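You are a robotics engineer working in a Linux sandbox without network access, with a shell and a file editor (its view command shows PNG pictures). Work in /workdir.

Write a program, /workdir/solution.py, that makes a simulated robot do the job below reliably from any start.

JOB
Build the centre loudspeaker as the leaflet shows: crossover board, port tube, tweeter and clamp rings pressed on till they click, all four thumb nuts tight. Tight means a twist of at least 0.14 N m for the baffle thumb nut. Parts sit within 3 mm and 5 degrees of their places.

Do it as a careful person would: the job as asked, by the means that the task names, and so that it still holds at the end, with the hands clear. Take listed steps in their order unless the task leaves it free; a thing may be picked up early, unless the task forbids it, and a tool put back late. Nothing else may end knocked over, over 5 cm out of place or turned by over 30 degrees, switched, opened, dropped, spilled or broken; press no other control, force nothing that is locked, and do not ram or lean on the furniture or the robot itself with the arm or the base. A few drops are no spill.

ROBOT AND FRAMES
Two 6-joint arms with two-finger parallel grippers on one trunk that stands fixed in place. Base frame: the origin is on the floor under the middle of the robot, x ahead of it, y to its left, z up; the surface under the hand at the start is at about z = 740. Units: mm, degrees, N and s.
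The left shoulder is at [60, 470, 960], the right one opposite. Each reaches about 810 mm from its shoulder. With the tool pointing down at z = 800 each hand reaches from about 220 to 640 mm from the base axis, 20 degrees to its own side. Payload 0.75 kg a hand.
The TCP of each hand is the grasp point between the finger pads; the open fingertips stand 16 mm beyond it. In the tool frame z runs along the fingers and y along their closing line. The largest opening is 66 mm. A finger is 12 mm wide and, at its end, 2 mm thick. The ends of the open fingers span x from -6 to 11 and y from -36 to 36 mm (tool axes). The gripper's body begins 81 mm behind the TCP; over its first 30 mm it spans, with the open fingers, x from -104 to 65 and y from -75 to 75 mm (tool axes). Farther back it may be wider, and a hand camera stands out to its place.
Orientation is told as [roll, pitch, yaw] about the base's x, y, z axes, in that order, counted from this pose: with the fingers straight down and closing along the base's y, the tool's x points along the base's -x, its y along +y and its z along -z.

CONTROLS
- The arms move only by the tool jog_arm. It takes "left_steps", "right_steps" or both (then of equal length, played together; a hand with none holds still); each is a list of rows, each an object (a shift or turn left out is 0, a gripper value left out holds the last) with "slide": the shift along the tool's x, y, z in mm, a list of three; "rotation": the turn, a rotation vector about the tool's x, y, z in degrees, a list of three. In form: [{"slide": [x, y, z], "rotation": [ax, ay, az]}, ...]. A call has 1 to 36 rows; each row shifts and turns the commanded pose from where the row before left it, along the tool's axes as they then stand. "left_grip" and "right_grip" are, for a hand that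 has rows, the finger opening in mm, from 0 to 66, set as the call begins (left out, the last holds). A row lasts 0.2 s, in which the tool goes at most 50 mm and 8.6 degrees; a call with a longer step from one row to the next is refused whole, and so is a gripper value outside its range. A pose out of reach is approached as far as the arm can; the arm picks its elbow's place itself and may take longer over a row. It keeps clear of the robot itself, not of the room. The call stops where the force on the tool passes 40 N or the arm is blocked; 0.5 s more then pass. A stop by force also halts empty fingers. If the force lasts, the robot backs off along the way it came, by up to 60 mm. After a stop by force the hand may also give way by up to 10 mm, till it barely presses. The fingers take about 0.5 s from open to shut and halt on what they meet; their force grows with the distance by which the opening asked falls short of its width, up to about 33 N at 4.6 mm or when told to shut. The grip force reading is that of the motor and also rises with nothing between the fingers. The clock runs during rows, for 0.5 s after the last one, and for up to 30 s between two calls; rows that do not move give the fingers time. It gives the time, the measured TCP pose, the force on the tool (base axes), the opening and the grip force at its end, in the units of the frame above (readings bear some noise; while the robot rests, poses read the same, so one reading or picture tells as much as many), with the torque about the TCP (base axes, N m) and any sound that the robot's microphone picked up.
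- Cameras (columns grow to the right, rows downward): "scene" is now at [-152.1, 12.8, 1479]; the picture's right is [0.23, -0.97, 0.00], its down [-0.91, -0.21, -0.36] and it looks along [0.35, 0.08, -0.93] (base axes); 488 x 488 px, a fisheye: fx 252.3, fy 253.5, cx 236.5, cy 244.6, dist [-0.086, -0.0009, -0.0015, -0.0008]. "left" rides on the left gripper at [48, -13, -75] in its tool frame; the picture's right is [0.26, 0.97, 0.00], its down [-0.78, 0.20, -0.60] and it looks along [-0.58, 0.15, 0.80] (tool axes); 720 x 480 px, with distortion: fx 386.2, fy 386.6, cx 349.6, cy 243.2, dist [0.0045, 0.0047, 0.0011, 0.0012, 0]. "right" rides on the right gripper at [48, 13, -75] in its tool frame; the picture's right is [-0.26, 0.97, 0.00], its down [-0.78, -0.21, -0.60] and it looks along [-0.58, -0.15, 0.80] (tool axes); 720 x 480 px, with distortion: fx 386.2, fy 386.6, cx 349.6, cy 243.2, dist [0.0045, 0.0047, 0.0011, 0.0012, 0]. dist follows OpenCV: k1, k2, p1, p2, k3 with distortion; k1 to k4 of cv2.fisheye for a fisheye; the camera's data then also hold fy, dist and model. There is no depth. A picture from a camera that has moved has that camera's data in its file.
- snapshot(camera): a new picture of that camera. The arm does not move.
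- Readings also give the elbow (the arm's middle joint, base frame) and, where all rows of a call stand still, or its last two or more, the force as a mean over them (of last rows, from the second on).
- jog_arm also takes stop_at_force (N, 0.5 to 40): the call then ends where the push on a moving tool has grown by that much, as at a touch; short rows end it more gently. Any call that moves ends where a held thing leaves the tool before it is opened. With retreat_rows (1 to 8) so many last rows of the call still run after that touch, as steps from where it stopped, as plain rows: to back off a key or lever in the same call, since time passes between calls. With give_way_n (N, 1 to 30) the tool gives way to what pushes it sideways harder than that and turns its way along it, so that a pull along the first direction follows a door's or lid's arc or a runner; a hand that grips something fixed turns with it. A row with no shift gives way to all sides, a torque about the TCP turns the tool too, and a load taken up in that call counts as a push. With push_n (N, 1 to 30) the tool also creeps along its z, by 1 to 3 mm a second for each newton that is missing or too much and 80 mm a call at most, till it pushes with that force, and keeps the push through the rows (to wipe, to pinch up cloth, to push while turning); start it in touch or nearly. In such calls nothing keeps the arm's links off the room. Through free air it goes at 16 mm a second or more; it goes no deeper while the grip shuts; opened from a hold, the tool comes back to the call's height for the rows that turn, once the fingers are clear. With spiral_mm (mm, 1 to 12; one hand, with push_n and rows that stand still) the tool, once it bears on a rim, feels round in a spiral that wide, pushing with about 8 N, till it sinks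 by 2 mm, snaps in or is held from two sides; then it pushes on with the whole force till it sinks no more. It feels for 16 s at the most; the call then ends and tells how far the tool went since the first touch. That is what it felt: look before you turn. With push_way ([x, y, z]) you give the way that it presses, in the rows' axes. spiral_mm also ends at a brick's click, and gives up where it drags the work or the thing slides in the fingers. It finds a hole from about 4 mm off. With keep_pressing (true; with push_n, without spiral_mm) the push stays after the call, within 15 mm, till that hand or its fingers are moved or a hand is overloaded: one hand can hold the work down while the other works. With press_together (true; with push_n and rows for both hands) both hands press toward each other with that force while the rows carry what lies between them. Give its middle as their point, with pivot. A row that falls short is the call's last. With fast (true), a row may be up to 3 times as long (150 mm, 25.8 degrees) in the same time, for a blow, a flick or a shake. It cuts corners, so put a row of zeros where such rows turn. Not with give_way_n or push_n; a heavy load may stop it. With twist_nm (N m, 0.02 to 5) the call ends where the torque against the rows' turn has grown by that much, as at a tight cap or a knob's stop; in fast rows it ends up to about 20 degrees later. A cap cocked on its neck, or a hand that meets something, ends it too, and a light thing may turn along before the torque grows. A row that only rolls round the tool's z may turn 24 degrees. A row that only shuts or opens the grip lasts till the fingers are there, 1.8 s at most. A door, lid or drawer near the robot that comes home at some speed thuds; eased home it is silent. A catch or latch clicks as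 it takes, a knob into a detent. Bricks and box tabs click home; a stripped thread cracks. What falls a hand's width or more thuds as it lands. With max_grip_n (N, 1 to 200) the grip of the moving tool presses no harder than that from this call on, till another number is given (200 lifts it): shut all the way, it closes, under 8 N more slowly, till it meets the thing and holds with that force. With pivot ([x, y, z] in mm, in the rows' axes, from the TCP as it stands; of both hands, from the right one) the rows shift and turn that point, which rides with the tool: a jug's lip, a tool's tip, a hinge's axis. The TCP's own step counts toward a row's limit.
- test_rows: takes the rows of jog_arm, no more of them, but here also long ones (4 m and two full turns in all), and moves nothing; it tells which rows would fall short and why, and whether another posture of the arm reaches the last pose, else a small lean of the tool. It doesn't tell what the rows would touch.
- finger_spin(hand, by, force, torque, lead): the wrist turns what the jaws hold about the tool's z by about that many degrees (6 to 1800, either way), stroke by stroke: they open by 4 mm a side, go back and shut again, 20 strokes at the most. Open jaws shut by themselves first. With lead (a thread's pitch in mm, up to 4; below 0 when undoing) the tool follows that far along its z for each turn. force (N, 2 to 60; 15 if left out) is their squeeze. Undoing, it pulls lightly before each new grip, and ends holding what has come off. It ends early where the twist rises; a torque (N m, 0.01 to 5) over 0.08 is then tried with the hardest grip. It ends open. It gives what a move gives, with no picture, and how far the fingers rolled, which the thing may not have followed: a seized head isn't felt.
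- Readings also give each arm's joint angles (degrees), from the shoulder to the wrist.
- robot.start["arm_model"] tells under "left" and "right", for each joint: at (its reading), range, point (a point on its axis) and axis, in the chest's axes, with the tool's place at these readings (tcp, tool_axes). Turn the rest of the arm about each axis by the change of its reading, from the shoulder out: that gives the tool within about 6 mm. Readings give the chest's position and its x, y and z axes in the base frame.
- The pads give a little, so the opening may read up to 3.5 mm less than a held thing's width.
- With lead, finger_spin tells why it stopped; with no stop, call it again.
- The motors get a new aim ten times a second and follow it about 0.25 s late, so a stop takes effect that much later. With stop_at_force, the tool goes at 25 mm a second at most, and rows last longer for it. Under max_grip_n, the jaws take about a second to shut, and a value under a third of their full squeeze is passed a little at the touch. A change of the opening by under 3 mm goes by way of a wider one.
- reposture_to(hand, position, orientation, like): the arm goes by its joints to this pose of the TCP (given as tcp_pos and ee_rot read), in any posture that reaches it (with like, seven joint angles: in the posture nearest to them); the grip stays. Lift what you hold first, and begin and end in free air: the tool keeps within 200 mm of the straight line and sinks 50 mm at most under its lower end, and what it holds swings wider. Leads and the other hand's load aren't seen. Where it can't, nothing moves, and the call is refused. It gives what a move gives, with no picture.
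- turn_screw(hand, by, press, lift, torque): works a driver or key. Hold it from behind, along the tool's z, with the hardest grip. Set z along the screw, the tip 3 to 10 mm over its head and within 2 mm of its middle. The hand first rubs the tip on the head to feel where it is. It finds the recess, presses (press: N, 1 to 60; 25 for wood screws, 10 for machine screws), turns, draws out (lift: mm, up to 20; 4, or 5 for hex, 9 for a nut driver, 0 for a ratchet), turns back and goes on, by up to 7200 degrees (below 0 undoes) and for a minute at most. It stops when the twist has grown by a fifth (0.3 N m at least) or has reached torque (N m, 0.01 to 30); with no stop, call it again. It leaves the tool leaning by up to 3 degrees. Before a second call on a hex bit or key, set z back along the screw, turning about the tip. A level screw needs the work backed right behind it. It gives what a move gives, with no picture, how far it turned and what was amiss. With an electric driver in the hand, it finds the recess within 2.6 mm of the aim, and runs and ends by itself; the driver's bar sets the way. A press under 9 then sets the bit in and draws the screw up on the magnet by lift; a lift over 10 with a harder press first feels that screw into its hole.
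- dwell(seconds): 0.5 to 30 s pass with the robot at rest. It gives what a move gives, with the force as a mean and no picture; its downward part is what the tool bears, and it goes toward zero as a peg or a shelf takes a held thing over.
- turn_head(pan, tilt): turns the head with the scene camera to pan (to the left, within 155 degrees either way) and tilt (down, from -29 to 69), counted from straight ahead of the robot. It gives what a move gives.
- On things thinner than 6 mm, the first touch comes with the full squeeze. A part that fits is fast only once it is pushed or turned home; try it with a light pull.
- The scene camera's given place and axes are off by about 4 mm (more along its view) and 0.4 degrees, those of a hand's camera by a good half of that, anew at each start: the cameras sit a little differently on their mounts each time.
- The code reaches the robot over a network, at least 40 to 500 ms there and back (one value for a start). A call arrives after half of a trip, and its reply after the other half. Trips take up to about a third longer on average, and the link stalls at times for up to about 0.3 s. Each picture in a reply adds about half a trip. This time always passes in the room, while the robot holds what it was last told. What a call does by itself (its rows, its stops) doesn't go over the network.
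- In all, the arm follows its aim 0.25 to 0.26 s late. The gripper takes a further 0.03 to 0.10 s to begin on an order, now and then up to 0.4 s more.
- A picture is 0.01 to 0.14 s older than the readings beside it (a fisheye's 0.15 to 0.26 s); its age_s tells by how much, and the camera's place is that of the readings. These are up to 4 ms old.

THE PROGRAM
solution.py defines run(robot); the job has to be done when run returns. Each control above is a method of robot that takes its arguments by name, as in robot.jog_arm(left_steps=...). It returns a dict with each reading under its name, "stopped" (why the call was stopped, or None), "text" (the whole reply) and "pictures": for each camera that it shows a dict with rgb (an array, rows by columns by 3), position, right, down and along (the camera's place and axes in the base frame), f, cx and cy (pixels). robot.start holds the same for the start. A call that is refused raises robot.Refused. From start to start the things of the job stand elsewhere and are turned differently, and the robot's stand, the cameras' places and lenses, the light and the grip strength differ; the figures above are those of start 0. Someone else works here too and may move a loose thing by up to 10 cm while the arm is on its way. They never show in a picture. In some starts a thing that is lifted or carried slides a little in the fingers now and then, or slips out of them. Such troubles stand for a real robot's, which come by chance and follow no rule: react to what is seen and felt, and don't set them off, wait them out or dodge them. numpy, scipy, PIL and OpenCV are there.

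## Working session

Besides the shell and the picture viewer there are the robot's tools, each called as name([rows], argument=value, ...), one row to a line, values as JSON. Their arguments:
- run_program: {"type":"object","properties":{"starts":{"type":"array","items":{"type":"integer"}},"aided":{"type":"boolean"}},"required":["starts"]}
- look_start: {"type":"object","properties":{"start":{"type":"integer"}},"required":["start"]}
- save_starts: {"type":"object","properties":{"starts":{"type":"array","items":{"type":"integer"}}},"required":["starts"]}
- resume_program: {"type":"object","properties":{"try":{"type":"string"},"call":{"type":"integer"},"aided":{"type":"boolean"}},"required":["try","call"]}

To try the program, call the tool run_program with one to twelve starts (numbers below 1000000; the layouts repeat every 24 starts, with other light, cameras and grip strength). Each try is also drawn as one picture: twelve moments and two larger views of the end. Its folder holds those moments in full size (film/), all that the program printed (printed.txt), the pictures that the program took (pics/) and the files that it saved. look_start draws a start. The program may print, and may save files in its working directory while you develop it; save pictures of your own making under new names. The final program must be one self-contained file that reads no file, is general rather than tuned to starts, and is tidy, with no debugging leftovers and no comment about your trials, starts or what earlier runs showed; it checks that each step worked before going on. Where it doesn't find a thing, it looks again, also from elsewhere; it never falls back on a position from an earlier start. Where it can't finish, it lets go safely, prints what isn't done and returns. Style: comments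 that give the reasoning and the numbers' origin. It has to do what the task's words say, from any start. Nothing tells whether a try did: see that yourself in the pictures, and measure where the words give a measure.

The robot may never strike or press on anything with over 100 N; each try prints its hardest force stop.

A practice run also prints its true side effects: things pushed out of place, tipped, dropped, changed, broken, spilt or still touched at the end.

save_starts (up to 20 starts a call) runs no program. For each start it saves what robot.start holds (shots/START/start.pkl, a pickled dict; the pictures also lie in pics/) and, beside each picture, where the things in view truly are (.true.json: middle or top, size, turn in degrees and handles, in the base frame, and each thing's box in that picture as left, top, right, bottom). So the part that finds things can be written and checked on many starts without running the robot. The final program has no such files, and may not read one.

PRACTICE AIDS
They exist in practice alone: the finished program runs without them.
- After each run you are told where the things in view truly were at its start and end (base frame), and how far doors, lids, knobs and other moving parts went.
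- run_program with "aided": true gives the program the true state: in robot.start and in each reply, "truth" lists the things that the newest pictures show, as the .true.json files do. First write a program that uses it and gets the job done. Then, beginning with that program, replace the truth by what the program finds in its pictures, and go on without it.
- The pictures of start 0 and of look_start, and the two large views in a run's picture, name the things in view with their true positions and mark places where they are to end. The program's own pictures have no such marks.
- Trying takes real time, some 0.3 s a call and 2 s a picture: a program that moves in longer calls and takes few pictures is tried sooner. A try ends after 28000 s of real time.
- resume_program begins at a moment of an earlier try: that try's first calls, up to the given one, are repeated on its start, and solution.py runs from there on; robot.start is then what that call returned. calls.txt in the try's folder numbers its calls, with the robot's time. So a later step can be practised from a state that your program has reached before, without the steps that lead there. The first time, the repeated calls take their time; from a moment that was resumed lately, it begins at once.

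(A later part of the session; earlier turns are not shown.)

```bash
cd /workdir && ls && wc -l src/* && cat build.py && cat ed.py && cat sum.sh && cat lg.sh && cat at.sh
```

```text
at.sh
bak
base0.py
build.py
ck.py
dev.py
e1.py
e2.py
e3.py
e4.py
e5.py
e6.py
ed.py
exp1.py
exp2.py
exp3.py
exp4.py
exp5.py
exp6.py
exp7.py
exp8.py
exp9.py
expF.py
expG.py
harness.py
kinsim.py
last.sh
lg.sh
montage.py
pics
pr.py
replay.py
runs
shots
show.py
showlog.py
solution.py
src
start0
sum.sh
t1.py
t10.py
t11.py
t12.py
t13.py
t14.py
t15.py
t16.py
t16b.py
t17.py
t18.py
t19.py
t2.py
t20.py
t21.py
t22.py
t23.py
t23b.py
t24.py
t25.py
t26.py
t27.py
t28.py
t29.py
t3.py
t30.py
t31.py
t32.py
t33.py
t34.py
t35.py
t36.py
t37.py
t38.py
t39.py
t4.py
t40.py
t41.py
t42.py
t43.py
t44.py
t45.py
t46.py
t47.py
t48.py
t49.py
t5.py
t50.py
t51.py
t52.py
t53.py
t54.py
t55.py
t56.py
t57.py
t58.py
t59.py
t6.py
t60.py
t61.py
t62.py
t63.py
t7.py
t8.py
t9.py
tmp
   143 src/a_geometry.py
   164 src/b_shapes.py
    75 src/c_kinematics.py
   302 src/d_view.py
    63 src/e_gripper.py
   237 src/f_parts.py
    86 src/g_calibration.py
   275 src/h_world.py
   311 src/i_arm.py
    92 src/j_grasps.py
   279 src/k_bench.py
   286 src/l_handling.py
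   243 src/m_cabinet.py
   371 src/n_job.py
    37 src/o_steps.py
    13 src/z_run.py
  2977 total
"""build.py EXP [RUN CHECKPOINT] -> solution.py ; build.py final"""
import glob,sys,pickle,base64,zlib
src=''.join(open(f).read() for f in sorted(glob.glob('/workdir/src/[a-y]_*.py')))
if sys.argv[1]=='final': src=''.join(l for l in (src+open('/workdir/src/z_run.py').read()).splitlines(True) if '#DBG' not in l)
else:
    state=''
    if len(sys.argv)>2:
        L=pickle.load(open(f'/workdir/runs/{sys.argv[2]}/log.pkl','rb'));off=int(open(f'/workdir/runs/{sys.argv[2]}/calls.txt').readlines()[-1].split()[0])-len(L['log'])+1
        c=[c for c in L['check'] if sys.argv[3] in (c[0],str(c[1]))][0]
        state=base64.b64encode(zlib.compress(c[2])).decode();print('call',c[1]+off)
    src+=open('/workdir/harness.py').read()+open(sys.argv[1]).read()+'\nSTATE=%r\n'%state
compile(src,'solution.py','exec');open('/workdir/solution.py','w').write(src)
def sub(f,a,b):
    import glob
    f=glob.glob('/workdir/src/'+f+'_*.py')[0] if len(f)==1 else f
    s=open(f).read();assert s.count(a)==1,(f,s.count(a),a);open(f,'w').write(s.replace(a,b))
def cut(f,a,z,b):
    """replace from a up to (not including) z; z None: to the end"""
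    import glob
    f=glob.glob('/workdir/src/'+f+'_*.py')[0] if len(f)==1 else f
    s=open(f).read();assert s.count(a)==1,(f,s.count(a),a);i=s.index(a);j=len(s) if z is None else s.index(z,i+1);open(f,'w').write(s[:i]+b+s[j:])
for d in /workdir/runs/$1_*; do echo "## $d"; grep -E "^Trying|^  at|^DONE|^END|Error|Stuck|Trouble|REFUSED|heard=[a-z]*(pop|thud|crack)|force on the tool|blocked" $d/out.txt | cut -c1-150 | tr '\n' '|' | sed 's/Trying again: //g; s/|  at/ @/g' | cut -c1-${2:-1200}; echo; grep STEP $d/out.txt | tail -1; done
# lg.sh RUN FROM TO [filter-out]
sed -n "/$2/,/$3/p" /workdir/runs/$1/out.txt | grep -vE "${4:-^$}" | sed 's/  */ /g; s/\[ /[/g; s/ \]/]/g; s/np.float64//g; s/-0\. /0 /g; s/0\. /0 /g; s/jog_arm stopped=//' | cut -c1-170
# at.sh RUN CALL BEFORE AFTER
grep -B$3 -A$4 "^  at $2\$" /workdir/runs/$1/out.txt | sed 's/  */ /g; s/\[ /[/g; s/ \]/]/g; s/jog_arm stopped=//' | cut -c1-${5:-120}
```

```bash
cd /workdir && cat src/l_handling.py
```

```text
# ----------------------------------------------------------------------------
# Picking parts up and putting them down on the bench.
# ----------------------------------------------------------------------------


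class Handling(Bench):
    def watch(self, arm, part, aside):
        """Bring a loose part's pose up to date from a new picture."""
        view = arm.look()
        # The last spread is for a part that has come to lie on the edge of something.
        for spread in ((aside, 0.4), (3 * aside, 0.4), (aside, 3, 5)):
            fit = view.locate(part.kind.shape, part.pose,
                              leeway(part.kind, part.pose, *spread), self.world.cover(part))
            print('  watch %.2f' % fit.share, fit.count, difference(fit.pose, part.pose).round(1)[[0, 1, 2, 5]], N())  #DBG
            if fit.good(0.5):
                part.pose = fit.pose
                return
        raise Lost(part, "is no longer where it lay")

    def pick(self, part, grasp):
        """Take a part, looking at it on the way, and lift it."""
        arm = self.use(grasp.arm)
        hold = inv(grasp.tool) @ part.pose
        inside = self.cabinet.outside(part.middle) < 0
        self.world.tried.append(grasp.tool)
        arm.travel(arm.backed(grasp.tool, 60 + 20 * inside), grip=OPEN)
        self.watch(arm, part, 3)
        arm.grip(grasp.gap)
        arm.glide(arm.backed(part.pose @ inv(hold), 26))
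        self.watch(arm, part, 1)
        tool, part.origin = part.pose @ inv(hold), part.pose
        arm.creep(tool, (15, 5, 2), -tool[:3, 2])
        arm.glide(tool, push=0)
        print('  pick', part.name, arm.side, 'lean', round(180 - tilt_of(tool)), 'gap', grasp.gap, 'miss', arm.miss(tool).round(1)[:3], N())  #DBG
        self.views = []
        if norm(arm.miss(tool)[:3]) > 4:
            self.let_go(arm, grasp.gap)
            raise Trouble(f"the fingers do not get round the {part.name}")
        arm.grip(0)
        if not -5.5 < arm.gap - part.kind.width < 3.5:  # the pads give by up to 3.5 mm
            self.let_go(arm, grasp.gap)
            raise Trouble(f"the fingers did not get the {part.name}")
        # The fingers centre the part between them; the rest of the miss stays.
        slip = apply(inv(arm.pose()), apply(tool, TIP)) - TIP
        arm.load, arm.hold = part, shift(slip[0], 0, slip[2]) @ hold
        arm.glide(arm.raised(arm.pose(), 35 + 45 * inside), 6)
        self.check_hold(arm, fresh=True)

    def check_hold(self, arm, fresh=False):
        """See how the part sits in the fingers now, and return the picture.

        Edges behind it can mislead, so unless a fresh measure is asked for,
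        the old one stands while it fits about as well.
        """
        part, view = arm.load, arm.look()
        tool = arm.pose()
        pose = tool @ arm.hold
        best = old = view.fit(part.kind.shape, pose, np.full(6, 0.03), reaches=(2, 2))
        # It slides along the pads, and turns most easily about the closing line.
        carry = lever(pose[:3, 3] - apply(tool, TIP)) @ both_axes(tool)
        # The brace is seen edge on, and the pads tell its plane better than the picture.
        play = 0.25 if part.kind is BRACE else 1.0
        for scale in (1, 3, 7):
            slide, rock = 1.2 * scale ** 0.7, play * scale ** 0.5
            spread = covariance((slide, play / 2, slide, 0.8 * rock, 2.0 * scale, rock))
            fit = view.locate(part.kind.shape, pose, carry @ spread @ carry.T)
            if fit.good(best.share + (-0.05 if fresh and best is old else 0.15), 20):
                best = fit
            if best.good(0.6, 20):
                break
        print('  hold %.2f %.2f' % (old.share, best.share), best.count, 'gap', arm.gap, difference(inv(tool) @ best.pose, arm.hold).round(1) if best is not old else '', N())  #DBG
        if not best.good(0.35, 15):
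            raise Askew(f"the {part.name} sits askew in the fingers")
        if best is not old:
            part.pose, arm.hold = best.pose, inv(tool) @ best.pose
        return view

    def let_go(self, arm, gap, back=30):
        """Open the fingers and draw them back."""
        arm.load = None
        arm.grip(gap)
        arm.glide(arm.backed(arm.pose(), back), 6)

    def put_down(self, arm, pose, gap):
        """Set the held part down on the bench."""
        part = arm.load
        arm.travel(shift(z=25) @ pose @ inv(arm.hold))
        with contextlib.suppress(Askew):
            self.check_hold(arm)
        tool = pose @ inv(arm.hold)
        arm.creep(tool, (8, 3))
        arm.glide(shift(z=-2) @ tool, 2, push=0)
        self.let_go(arm, gap)
        part.pose = pose

    def room_for(self, part, stance, places):
        """How far a part in a stance would be from all else, at some places."""
        hull = cv2.convexHull(np.float32(apply(stance, part.shape.samples[:, :3])[:, :2]))[:, 0]
        hull = (hull[::len(hull) // 12 + 1] if part.kind.period
                else np.array(around(norm(hull).max(), 0, 30))[:, :2])
        outline = placed(places, np.vstack([hull, (hull + np.roll(hull, 1, 0)) / 2, hull / 3]))
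        room = np.minimum(self.world.inboard(outline) - 15,
                          self.world.from_kerbs(outline + 7 * EZ) + 5)
        for thing in self.world.things:
            if thing in self.world.trays:
                inside = np.sign(thing.outside(self.world.ground(places)))[:, None]
                room = np.minimum(room, inside * thing.outside(outline) + 6)
            elif thing is not part:
                room = np.minimum(room, thing.outside(outline) - thing.shape.bounds[1][2] / 8)
        return room.min(1)

    def spots(self, part, stance, sides, wish):
        """Free places for a part that some arms reach, the best first.

        wish gives the cost of places for what is to come after.
        """
        low, high = sorted(tray.pose[1, 3] for tray in self.world.trays)
        places = grid(span(240, 660, 10), span(low - 100, high + 100, 10),
                      range(0, 180, 15) if part.kind.period else [0])
        points = self.world.ground(places)
        room = batched(functools.partial(self.room_for, part, stance), places)
        if self.world.fitted(BAFFLE) and part.kind in (NUT, TUBE):
            # Small parts can change hands on the baffle, between its openings.
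            ledges = apply(self.cabinet.pose, grid((-80, -12, 40), (-37, 37), [FRONT]))
            points, places = np.vstack([points, ledges]), np.vstack([places, ledges * (1, 1, 0)])
            room = np.r_[room, np.full(len(ledges), 13)]
        apart = distances(points)[[side in sides for side in SIDES]].min(0)
        cost = (lean_for(apart) / 8 + wish(points) - np.minimum(room, 30) / 12
                + norm(points - part.middle) / 200)
        tried = []
        for n in np.argsort(cost)[room[np.argsort(cost)] > 12]:
            if all(norm(places[n] - other) > 28 for other in tried):
                tried.append(places[n])
                yield flat_pose(*points[n], places[n, 2])
            if len(tried) == 40:
                return

    def landings(self, part, takes, wish, stance=np.eye(4)):
        """Ways to put a part down in a stance: the take, its pose and the opening."""
        sides = {take.arm.side for take in takes}
        for spot in self.spots(part, stance, sides, wish) if takes else ():
            options = []
            for take, turn in itertools.product(
                    takes, range(0, 360, 180 if part.kind.period else 20)):
                pose = spot @ rz(turn) @ stance
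                tool = pose @ inv(part.pose) @ take.tool
                lean = 180 - tilt_of(tool)
                if lean < max(LEANS) + 3 and take.arm.reaches(tool):
                    options.append((take.cost + take.arm.effort(tool) + (lean / 20) ** 2,
                                    take, pose, tool))
            for _, take, pose, tool in sorted(options, key=lambda option: option[0]):
                leave = judge(take.arm, part, tool, ROOM_TO_LEAVE[:2], 0)
                if leave:
                    yield take, pose, leave.gap
                    if tilt_of(stance) < 25:
                        break

    def carry(self, part, ways):
        """Move a part in the first of some ways; False if there is none."""
        for take, pose, gap in ways:
            print('carry', part.name, part.middle.round(), round(tilt_of(part.pose)), '->', pose[:3, 3].round(), round(tilt_of(pose)), N())  #DBG
            self.pick(part, take)
            self.put_down(take.arm, pose, gap)
            return True
        return False

    def takes(self, part):
        """The grasps for carrying a part; higher up beside a tray's rim or in a nest."""
        if not part.upright:
            return tipped_grasps(self.arms, part, part.pose) if part.kind.tips else []
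        for higher, sag in ((0, 3), (3.5, 3), (5, 0)):
            found = grasps(self.arms, part, shift(z=higher) @ part.pose, ROOM_TO_TAKE, sag=sag)
            if found:
                break
        return list(found.values())

    def move_aside(self, part, wish, useful=lambda pose: True):
        """Carry a part to a better place; False if there is no way.

        One that has tipped over is stood up on the way, or else turned so
        that the next move can do it.
        """
        if part.upright:
            return self.carry(part, (way for way in self.landings(part, self.takes(part), wish)
                                     if useful(way[1])))
        # Let go within 12 degrees of a stance, a part falls into it by itself.
        # One that is upside down can be tipped toward any side.
        tip = tilt_of(part.pose)
        for stance, short, spin in itertools.product((0, *part.kind.tips), (0, 12),
                                                     [30] * 12 if tip > 160 else [0]):
            if not -5 < tip - stance - short < 2 * max(LEANS):
                continue
            part.pose = part.pose @ rz(spin)
            ways = self.landings(part, self.takes(part), wish, lying(part.kind, stance + short))
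            if self.carry(part, (way for way in ways
                                 if not stance or self.can_turn_on(part, way[1]))):
                part.pose = (part.pose @ inv(lying(part.kind, stance + short))
                             @ lying(part.kind, stance))
                return True
        return False

    def can_turn_on(self, part, pose):
        """Whether a tipped part could be taken from well toward its top."""
        return any(tilt_of(inv(pose) @ grasp.tool @ DOWN) < tilt_of(pose) - 36
                   for grasp in tipped_grasps(self.arms, part, pose))

    def rake(self, part):
        """Pull a part that no hand can close on toward the robot, from behind."""
        foot = self.world.ground([part.middle])[0]
        outline = apply(part.pose, part.shape.samples[:, :3])
        gap, options = min(part.kind.size / 2, 30), []
        for arm, turn, lean, yaw, far in itertools.product(
                self.arms, span(-80, 80, 20), span(0, 42, 7), (0, 180), (90, 60, 35)):
            out = heading(foot - shoulder(arm.side))
            way = rz(out + turn)[:3, 0]
            behind = ((outline - foot) @ (way + EZ * np.tan(np.radians(lean)))).max() + 12
            tool = (flat_pose(*foot + behind * way + 5 * EZ, out + turn + yaw)
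                    @ leaning(lean if yaw else -lean))
            if arm.reaches(tool):
                options.append((lean / 2 - far * np.cos(np.radians(turn)), arm, tool, -far * way))
        for _, arm, tool, pull in sorted(options, key=lambda option: option[0]):
            hand = arm.points(tool, gap, 3.0)
            swept = np.vstack([np.vstack([hand, outline + 2 * EZ]) + share * pull
                               for share in np.linspace(0.15, 1, 7)])
            if (self.world.clearance(hand) > 0 and self.world.clearance(swept, (part,)) > 0
                    and self.world.inboard(outline + pull).min() > 20):
                print('rake', part.name, part.middle.round(), pull.round(), round(180 - tilt_of(tool)), N())  #DBG
                seen = inv(part.pose) @ tool
                self.use(arm).travel(arm.backed(tool, 75), grip=OPEN)
                self.watch(arm, part, 3)
                tool = part.pose @ seen
                arm.glide(shift(z=part.kind.top + 10) @ tool, grip=gap)
                arm.creep(tool, (8, 2, 0))
                arm.creep(tool, np.linspace(0.2, 1, 5), pull)
                arm.glide(shift(*-unit(pull) * 8) @ arm.pose())
                arm.glide(arm.raised(arm.pose(), part.kind.top + 20))
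                part.pose = shift(*pull - 8 * unit(pull)) @ part.pose
                self.find_again(part)
                return True
        return False

    def unblock(self, part):
        """Move away a neighbour that keeps the hands from a part."""
        if self.takes(part):
            return False
        others = [other for other in self.world.loose() if other is not part]
        with self.world.supposing(less=others):
            takes = self.takes(part)
        for take in sorted(takes, key=lambda take: take.cost)[:3]:
            hand = take.arm.points(take.tool, take.gap, 3.0)
            for other in others:
                if other.distance(hand) <= 0 and self.move_aside(other, away_from(hand[::20])):
                    return True
        return False

    def free_hands(self):
        """Put down whatever a hand still holds."""
        for arm in self.arms:
            part = arm.load
            if part:
                held = [Grasp(0, arm, arm.pose(), OPEN)]
                for _, pose, gap in itertools.chain(*(
                        self.landings(part, held, near(arm.side), lying(part.kind, tip))
                        for tip in (0, *part.kind.tips))):
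                    self.put_down(arm, pose, gap)
                    break
                else:
                    self.put_down(arm, part.origin, part.kind.width + 6)


def lean_for(distance):
    """About how far a hand must lean to reach that far from its shoulder."""
    return np.maximum(distance - (REACH - 30), 0) / np.radians(HAND)


def near(side):
    """A wish for places where that arm can take a part with its hand upright."""
    return lambda points: lean_for(norm((points - shoulder(side))[:, :2])) / 4


def away_from(avoided):
    """A wish for places at least 80 mm from some points."""
    return lambda points: np.maximum(
        80 - norm((points[:, None] - avoided)[..., :2]).min(1), 0)
```

```bash
cd /workdir && cat src/i_arm.py src/j_grasps.py
```

```text
# ----------------------------------------------------------------------------
# One arm. Poses here are the true ones of the fingers, not the readings.
# ----------------------------------------------------------------------------

# The joints' ranges, less a margin. The elbow and the wrist stay bent: near a
# straight one, friction alone reads as a force that stops the arm.
JOINT_RANGE = np.array([(-120, 120), (-60, 69.5), (34, 158), (-120, 120),
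                        (14, 123), (-172, 172)]).T
REACH = 580.0  # of the wrist from the shoulder; the elbow is then at 45 degrees
TRUNK = 195.0, 845.0  # x and z of the corner of the robot's body, plus 30 mm
CRUISE = TABLE + STUD_TOP + 40  # the height at which all on the bench is cleared
ROW = np.array([45.0, 8.0])  # a row's shift and turn, just inside the limits
STIFFNESS = np.array([1.9, 3.6, 6.5, 1.0, 3.5, 0.2])  # of the joints, in N m a degree


def dead_band(joints):
    """How far the command runs ahead of each joint, turning down and up.

    The figures come from stepping each joint to and fro. The shoulder's
    friction and sag grow with the moment of the arm's weight.
    """
    out = norm(links("left", joints)[4][:2, 3] - shoulder("left")[:2]) / REACH
    return (np.array([-0.19, -1.7 - 1.35 * out ** 2, -0.68, -0.15, -0.05, -0.14]),
            np.array([0.19, 0.15 - 0.3 * out ** 2, -0.2, 0.15, 0.12, 0.14]))


class Arm:
    def __init__(self, robot, side, calibration, world):
        self.robot = robot
        self.side = side
        self.calibration = calibration
        self.world = world
        self.mount = calibration.mounts[side]  # the camera, seen from the fingers
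        self.load = None  # the thing in the fingers
        self.hold = None  # and its pose in the tool's frame
        self.sample = View(robot.start["pictures"][side])  # its lens and its tints
        self.clicked = False  # whether the last sound of a catch was it taking
        self.take(robot.start)
        self.relax()

    # -- Readings --

    def take(self, reply):
        self.joints = inverse(self.side, read_pose(self.side, reply))
        self.gap = reply[self.side + "_finger_gap"]
        self.force = np.array(reply[self.side + "_force"])
        if reply.get("stopped"):
            self.relax()
        self.twist = -read_pose(self.side, reply)[:3, 2] @ reply[self.side + "_moment"]
        for sound in re.findall("click|snap|pop", str(reply.get("heard"))):
            self.clicked = sound != "pop"
        if self.load:
            self.load.pose = self.pose() @ self.hold
            if self.gap < EMPTY:
                part, self.load = self.load, None
                raise Lost(part, "slipped out of the fingers")
        return reply

    def relax(self):
        """Tell where the command is after a stop, from the joints' torques."""
        torques = -np.degrees(jacobian(self.side, self.joints)[:3].T @ self.force) / 1000
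        down, up = dead_band(self.joints)
        lead = (down + up) / 2
        for n in (1, 2):
            # Friction bears up to 2 N m; within it, play makes a joint softer.
            excess = torques[n] - 2.0
            lead[n] = up[n] + excess / STIFFNESS[n] / (1 if excess > 0 else 0.7)
        self.aim = self.joints + lead

    def pose(self, joints=None):
        joints = self.joints if joints is None else joints
        return self.calibration.camera(self.side, joints) @ inv(self.mount)

    def look(self):
        """A picture from the hand camera, with its calibrated pose."""
        view = View(self.robot.snapshot(camera=self.side)["pictures"][self.side])
        self.joints = inverse(self.side,
                              view.given @ inv(self.calibration.mounts[self.side]))
        view.side, view.joints, view.wood = self.side, self.joints, self.sample.wood
        view.camera = self.calibration.camera(self.side, self.joints)
        view.free = clear_of_fingers(view, self.mount, self.gap)
        return view

    def find_fingers(self, views):
        """Learn where the camera sits from the open fingers in its pictures."""
        mount = self.calibration.mounts[self.side] @ motion(
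            self.calibration.errors[self.side][6])
        shifts = []
        for view in views:
            view = copy.copy(view)
            view.camera, view.free = mount, np.ones_like(view.free)
            fit = view.locate(finger_shape(self.gap), np.eye(4),
                              (1.5, 1.5, 1.5, 0.01, 0.01, 0.01))
            if fit.good(0.7):
                shifts.append(fit.pose[:3, 3])
        if shifts:
            self.mount = shift(*-np.median(shifts, axis=0)) @ mount
        self.sample.free = clear_of_fingers(self.sample, self.mount, OPEN)

    def preview(self, pose):
        """A view that tells what the open hand would have in sight from a pose."""
        self.sample.camera = pose @ self.mount
        return self.sample

    # -- Planning --

    def solve(self, pose):
        """The joint readings at which the fingers truly have a pose."""
        asked = pose
        for _ in range(5):
            joints = inverse(self.side, asked, JOINT_RANGE[0, 2] + 2)
            asked = pose @ inv(self.pose(joints)) @ forward(self.side, joints)
        return joints

    def stretch(self, pose):
        return norm(pose[:3, 3] - HAND * pose[:3, 2] - shoulder(self.side))

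    def reaches(self, pose, reach=REACH):
        """Whether a pose is in reach, with some room for corrections."""
        if self.stretch(pose) > reach or (pose[0, 3] < TRUNK[0] + 135 and (
                self.points(pose, 40)[:, ::2] < TRUNK).all(1).any()):
            return False

        def spare(joints):
            return np.minimum(joints - JOINT_RANGE[0], JOINT_RANGE[1] - joints)

        # Only near a limit is it worth reckoning with this arm's own errors.
        rough = (spare(inverse(self.side, pose)) / (3, 3, 3, 12, 8, 12)).min()
        return rough > 1 or rough > -0.5 and bool(
            (spare(self.solve(pose)) > (1, 1, 1, 5, 2, 5)).all())

    def effort(self, pose):
        """A cost that grows as the arm stretches and the wrist twists."""
        joints = inverse(self.side, pose)
        return (max(self.stretch(pose) - 500, 0) / 40) ** 2 + abs(joints[3]) / 40 \
            + (joints[5] / 130) ** 2

    def points(self, pose, gap=None, margin=0.0):
        """Points on the gripper at a pose, and on what it holds."""
        points = gripper_points(self.side, round(self.gap if gap is None else gap), margin)
        if self.load and gap is None:
            points = np.vstack([points,
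                                apply(self.hold, self.load.shape.samples[:, :3])])
        return apply(pose, points)

    def raised(self, pose, by):
        """The pose higher up, and drawn in as far as the reach demands."""
        pose = shift(z=by) @ pose
        wrist = pose[:3, 3] - HAND * pose[:3, 2] - shoulder(self.side)
        excess = norm(wrist[:2]) - np.sqrt((REACH + 6) ** 2 - wrist[2] ** 2)
        return shift(*-unit(wrist[:2]) * max(excess, 0)) @ pose

    def backed(self, pose, by):
        """The pose drawn back along the fingers."""
        return self.raised(pose @ shift(z=-by), 0)

    def line(self, start, goal, step=15.0):
        """Joints along a straight line between two poses."""
        change = difference(goal, start)
        count = int(max(norm(change[:3]), 3 * norm(change[3:])) / step) + 1
        return [self.solve(moved(start, change * (n + 1) / count))
                for n in range(count)]

    def sweep(self, start, goal):
        """Joints that turn evenly from start to goal, a row apart."""
        count = int(np.abs(goal - start).max() / ROW[1]) + 1
        while True:
            path = np.linspace(start, goal, count + 1)
            poses = [forward(self.side, joints) for joints in path]
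            most = max((norm(difference(*pair).reshape(2, 3)) / ROW).max()
                       for pair in zip(poses, poses[1:]))
            if most < 0.95:
                return list(path[1:])
            count = int(count * most / 0.95) + 1

    def route(self, goal):
        """A way to a pose that keeps clear of all that is on the bench."""
        def clearance(path):
            return min(self.world.clearance(self.points(self.pose(joints)),
                                            (self.load,)) for joints in path)

        start, end = self.pose(), self.solve(goal)
        direct = self.sweep(self.joints, end)
        if clearance(np.linspace(self.joints, end, 2 * len(direct) + 1)) > 25:
            return direct
        routes = []
        for extra, fold in ((0, 0), (40, 0), (40, 25), (90, 45)):
            up, over = (self.raised(pose, max(
                CRUISE + extra - self.points(pose)[:, 2].min(), 0))
                for pose in (start, goal))
            ends = self.solve(up), self.solve(over)
            middle = np.mean(ends, 0) + fold * np.array([0, -0.8, 1, 0, -0.2, 0])
            across = self.sweep(ends[0], middle) + self.sweep(middle, ends[1])
            routes.append((clearance(across), self.line(start, up, 35) + across
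                           + self.line(over, goal, 25)))
            if routes[-1][0] > 22:
                break
        room, path = max(routes, key=lambda route: route[0])
        if room < 8:
            raise Trouble(f"the {self.side} hand has no free way")
        return path

    # -- Moving --

    def jog(self, aims, grip=None, rest=0, **options):
        """Send the command through some joint values, then rest some rows."""
        rows, reply = [], None
        last = forward(self.side, self.aim)
        for aim in aims:
            aim = np.clip(aim, *JOINT_RANGE)
            change = difference(forward(self.side, aim), last)
            count = int((norm(change.reshape(2, 3)) / ROW).max()) + 1
            for _ in range(count):
                step = both_axes(last).T @ change / count
                rows.append({"slide": step[:3].tolist(), "rotation": step[3:].tolist()})
                last = moved(last, change / count)
            self.aim = aim
        rows += [{}] * rest
        if grip is not None:
            options[self.side + "_grip"] = float(grip)
        for first in range(0, len(rows), 36):
            options[self.side + "_steps"] = rows[first:first + 36]
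            reply = self.take(self.robot.jog_arm(**options))
            if reply["stopped"]:
                break
        return reply

    def follow(self, path, push=None, touching=False, **options):
        """Move through joint values, leading each joint by its dead band.

        With push, the joints' springs are also wound up by the torques that
        press straight down with that many newtons.
        """
        aims, before = [], self.joints
        resting = np.clip(self.aim - before, *dead_band(before))[1]
        for joints in path:
            down, up = dead_band(joints)
            change = joints - before
            lead = down + (up - down) * np.clip(0.5 + change / 0.15, 0, 1)
            # The shoulder's band is wide: it is not crossed for a trifle.
            if push is not None or change[1] > 0.03:
                resting = up[1]
            elif change[1] < -0.2:
                resting = down[1]
            lead[1] = resting
            if push:
                lead -= push * np.degrees(jacobian(self.side, joints)[2]) / 1000 / STIFFNESS
            aims.append(joints + lead)
            before = joints
        reply = self.jog(aims, **options)
        if not touching and push is None and not reply["stopped"]:
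            # The command wanders by about half a millimetre a call. In free
            # air, the miss tells where it has got to.
            self.aim = self.joints + np.clip(
                self.aim - self.joints + 0.4 * (self.joints - before), down - 0.4, up + 0.4)
        return reply

    def roll(self, angle, **options):
        """Turn about the line from the wrist to the fingertips, by the wrist alone."""
        start, axis = forward(self.side, self.joints), unit(TIP + HAND * EZ)
        return self.follow([inverse(self.side, start @ motion(np.r_[0, 0, 0, axis * part], TIP))
                            for part in np.linspace(0, angle, int(abs(angle) / 7.5) + 2)[1:]],
                           touching=True, **options)

    def roll_left(self, way=1):
        """How far the wrist can still roll, clockwise or the other way."""
        return JOINT_RANGE[1, 5] - 6 + way * SIDES[self.side] * self.joints[5]

    def grip(self, opening):
        return self.jog([], grip=np.clip(opening, 0, OPEN), rest=1)

    def ease(self):
        """Unwind the joints' springs, so that the hand presses on nothing."""
        self.jog([self.joints + np.mean(dead_band(self.joints), axis=0)])

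    def travel(self, goal, **options):
        """Go to a pose in free air."""
        for _ in range(3):
            reply = self.follow(self.route(goal), rest=1, **options)
            if not reply["stopped"]:
                return
        raise Trouble(f"the {self.side} arm was stopped: {reply['stopped']}")

    def glide(self, goal, step=8.0, **options):
        """Go to a pose near by on a straight line."""
        return self.follow(self.line(self.pose(), goal, step), **options)

    def miss(self, goal, point=TIP):
        """The step by which a point of the tool is short of its goal."""
        return difference(goal @ shift(*point), self.pose() @ shift(*point))

    def creep(self, goal, backs, way=EZ):
        """Near a pose in ever shorter steps, each making good the last one's miss."""
        for back in backs:
            self.glide(shift(*way * back) @ goal)

    def park(self):
        """Go out of the other arm's way and out of the head's view."""
        self.travel(flat_pose(300, 540 * SIDES[self.side], 1040) @ DOWN)

    def facing(self, target, yaw, tilt, distance, pixel=(350, 140)):
        """The pose that shows a point at a pixel, in the gap of the fingers.

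        The fingers lean away from the shoulder by tilt.
        """
        out = heading(np.subtract(target, shoulder(self.side)))
        pose = rz(out) @ ry(-tilt) @ rz(yaw) @ DOWN
        ray = unit([(pixel[0] - 350) / 386, (pixel[1] - 243) / 386, 1])
        return shift(*(target - apply(pose @ self.mount, ray * distance))) @ pose


# ----------------------------------------------------------------------------
# Ways to hold a part. Leaning the hand about its closing line adds reach.
# ----------------------------------------------------------------------------

# Beyond about 50 degrees the hand camera or its bracket meets the bench.
LEANS = (0, 10, -10, 20, -20, 30, -30, 38, -38, 44, -44, 50, -50)
# How far the fingers open beyond the part, the room that they then keep from
# other things, and the cost of having to do with so little.
ROOM_TO_TAKE = ((22, 5.0, 0.0), (13, 3.0, 1.5), (9, 1.0, 5.0))
ROOM_TO_LEAVE = ((9, 4.0, 0.0), (6, 2.0, 1.0), (4, 0.5, 3.0))

Grasp = collections.namedtuple("Grasp", "cost arm tool gap")


def leaning(lean, along=0.0):
    """The tool's pose that has its fingertips at the origin, or along beside it."""
    # A leaning finger reaches deepest with one corner, so that is what counts.
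    return ry(lean) @ DOWN @ shift(*-TIP - EX * (np.clip(-lean / 8, -3.3, 3.3) + along))


def upright_grasp(kind, yaw, lean):
    """The tool's pose in the frame of a part that stands upright."""
    # Long parts are taken off centre, to bring their near end into view.
    return shift(*kind.grip) @ rz(yaw) @ leaning(lean, -9 * (kind in (BRACE, PAD)))


def judge(arm, part, tool, rooms, cost, sag=3.0):
    """The grasp with the most room that a tool pose allows, if it allows any.

    Fingers that shut on a tray's rim swing the tray round, so they must pass
    over it even if they are lower than planned by sag.
    """
    for spare, margin, extra in rooms:
        gap = min(part.kind.width + spare, OPEN)
        if arm.world.clearance(arm.points(tool, gap, margin), (part,), 2) <= 0:
            continue
        shutting = np.vstack([arm.points(tool, opening, margin)
                              for opening in span(part.kind.width, gap, 6)]) - sag * EZ
        shutting = shutting[shutting[:, 2] < TABLE + BAR_TOP + 2]
        if (arm.world.from_kerbs(shutting) > 0.43 * sag).all():
            blind = not arm.preview(tool @ shift(z=-45)).shows(
                apply(tool, [TIP]), arm.world.cover(part))[0]
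            # A step that has to be done again is better done in another way.
            repeats = sum(norm(difference(tool, other)) < 25 for other in arm.world.tried)
            return Grasp(cost + extra + 8 * blind + 4 * repeats, arm, tool, gap)
    return None


def grasps(arms, part, pose, rooms, leans=LEANS, sag=3.0):
    """For each way to hold an upright part at a pose, the cheapest grasp.

    The ways are keyed so that a part taken by one can be put down by the
    grasp with the same key at another pose.
    """
    kind, options = part.kind, []
    yaws = (90, 270) if kind.flat_sided else range(0, 360, 15)
    for arm, yaw, lean in itertools.product(arms, yaws, leans):
        tool = pose @ upright_grasp(kind, yaw, lean)
        if arm.reaches(tool):
            key = arm.side, lean, kind.period and yaw % kind.period
            # Leaning toward the camera's side shows the part too much edge on.
            cost = arm.effort(tool) + abs(lean) / 8 + max(-lean, 0) / 10
            options.append((cost, key, arm, tool))
    best = {}
    for cost, key, arm, tool in sorted(options, key=lambda option: option[0]):
        if key not in best or cost < best[key].cost:
            grasp = judge(arm, part, tool, rooms, cost, sag)
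            if grasp and (key not in best or grasp.cost < best[key].cost):
                best[key] = grasp
    return best


def tipped_grasps(arms, part, pose):
    """The grasps that close along the axis about which a part has tipped over."""
    middle = apply(pose, EZ * np.mean(part.shape.cones[-1][1]))  # of its widest drum
    middle[2] = max(middle[2], arms[0].world.ground([middle])[0, 2] + 7)
    found = []
    for arm, yaw, lean in itertools.product(arms, (-90, 90), LEANS):
        tool = (flat_pose(*middle, heading(pose[:, 1]) + yaw) @ ry(lean) @ DOWN
                @ shift(*3 * EZ - TIP))
        if arm.reaches(tool):
            found.append(judge(arm, part, tool, ROOM_TO_TAKE,
                               arm.effort(tool) + (lean / 20) ** 2))
    return [grasp for grasp in found if grasp]


def best_pair(takes, leaves):
    """The cheapest pair of grasps that hold the part in the same way."""
    return min(((takes[key], leaves[key]) for key in takes if key in leaves),
               key=lambda pair: pair[0].cost + pair[1].cost, default=None)
```

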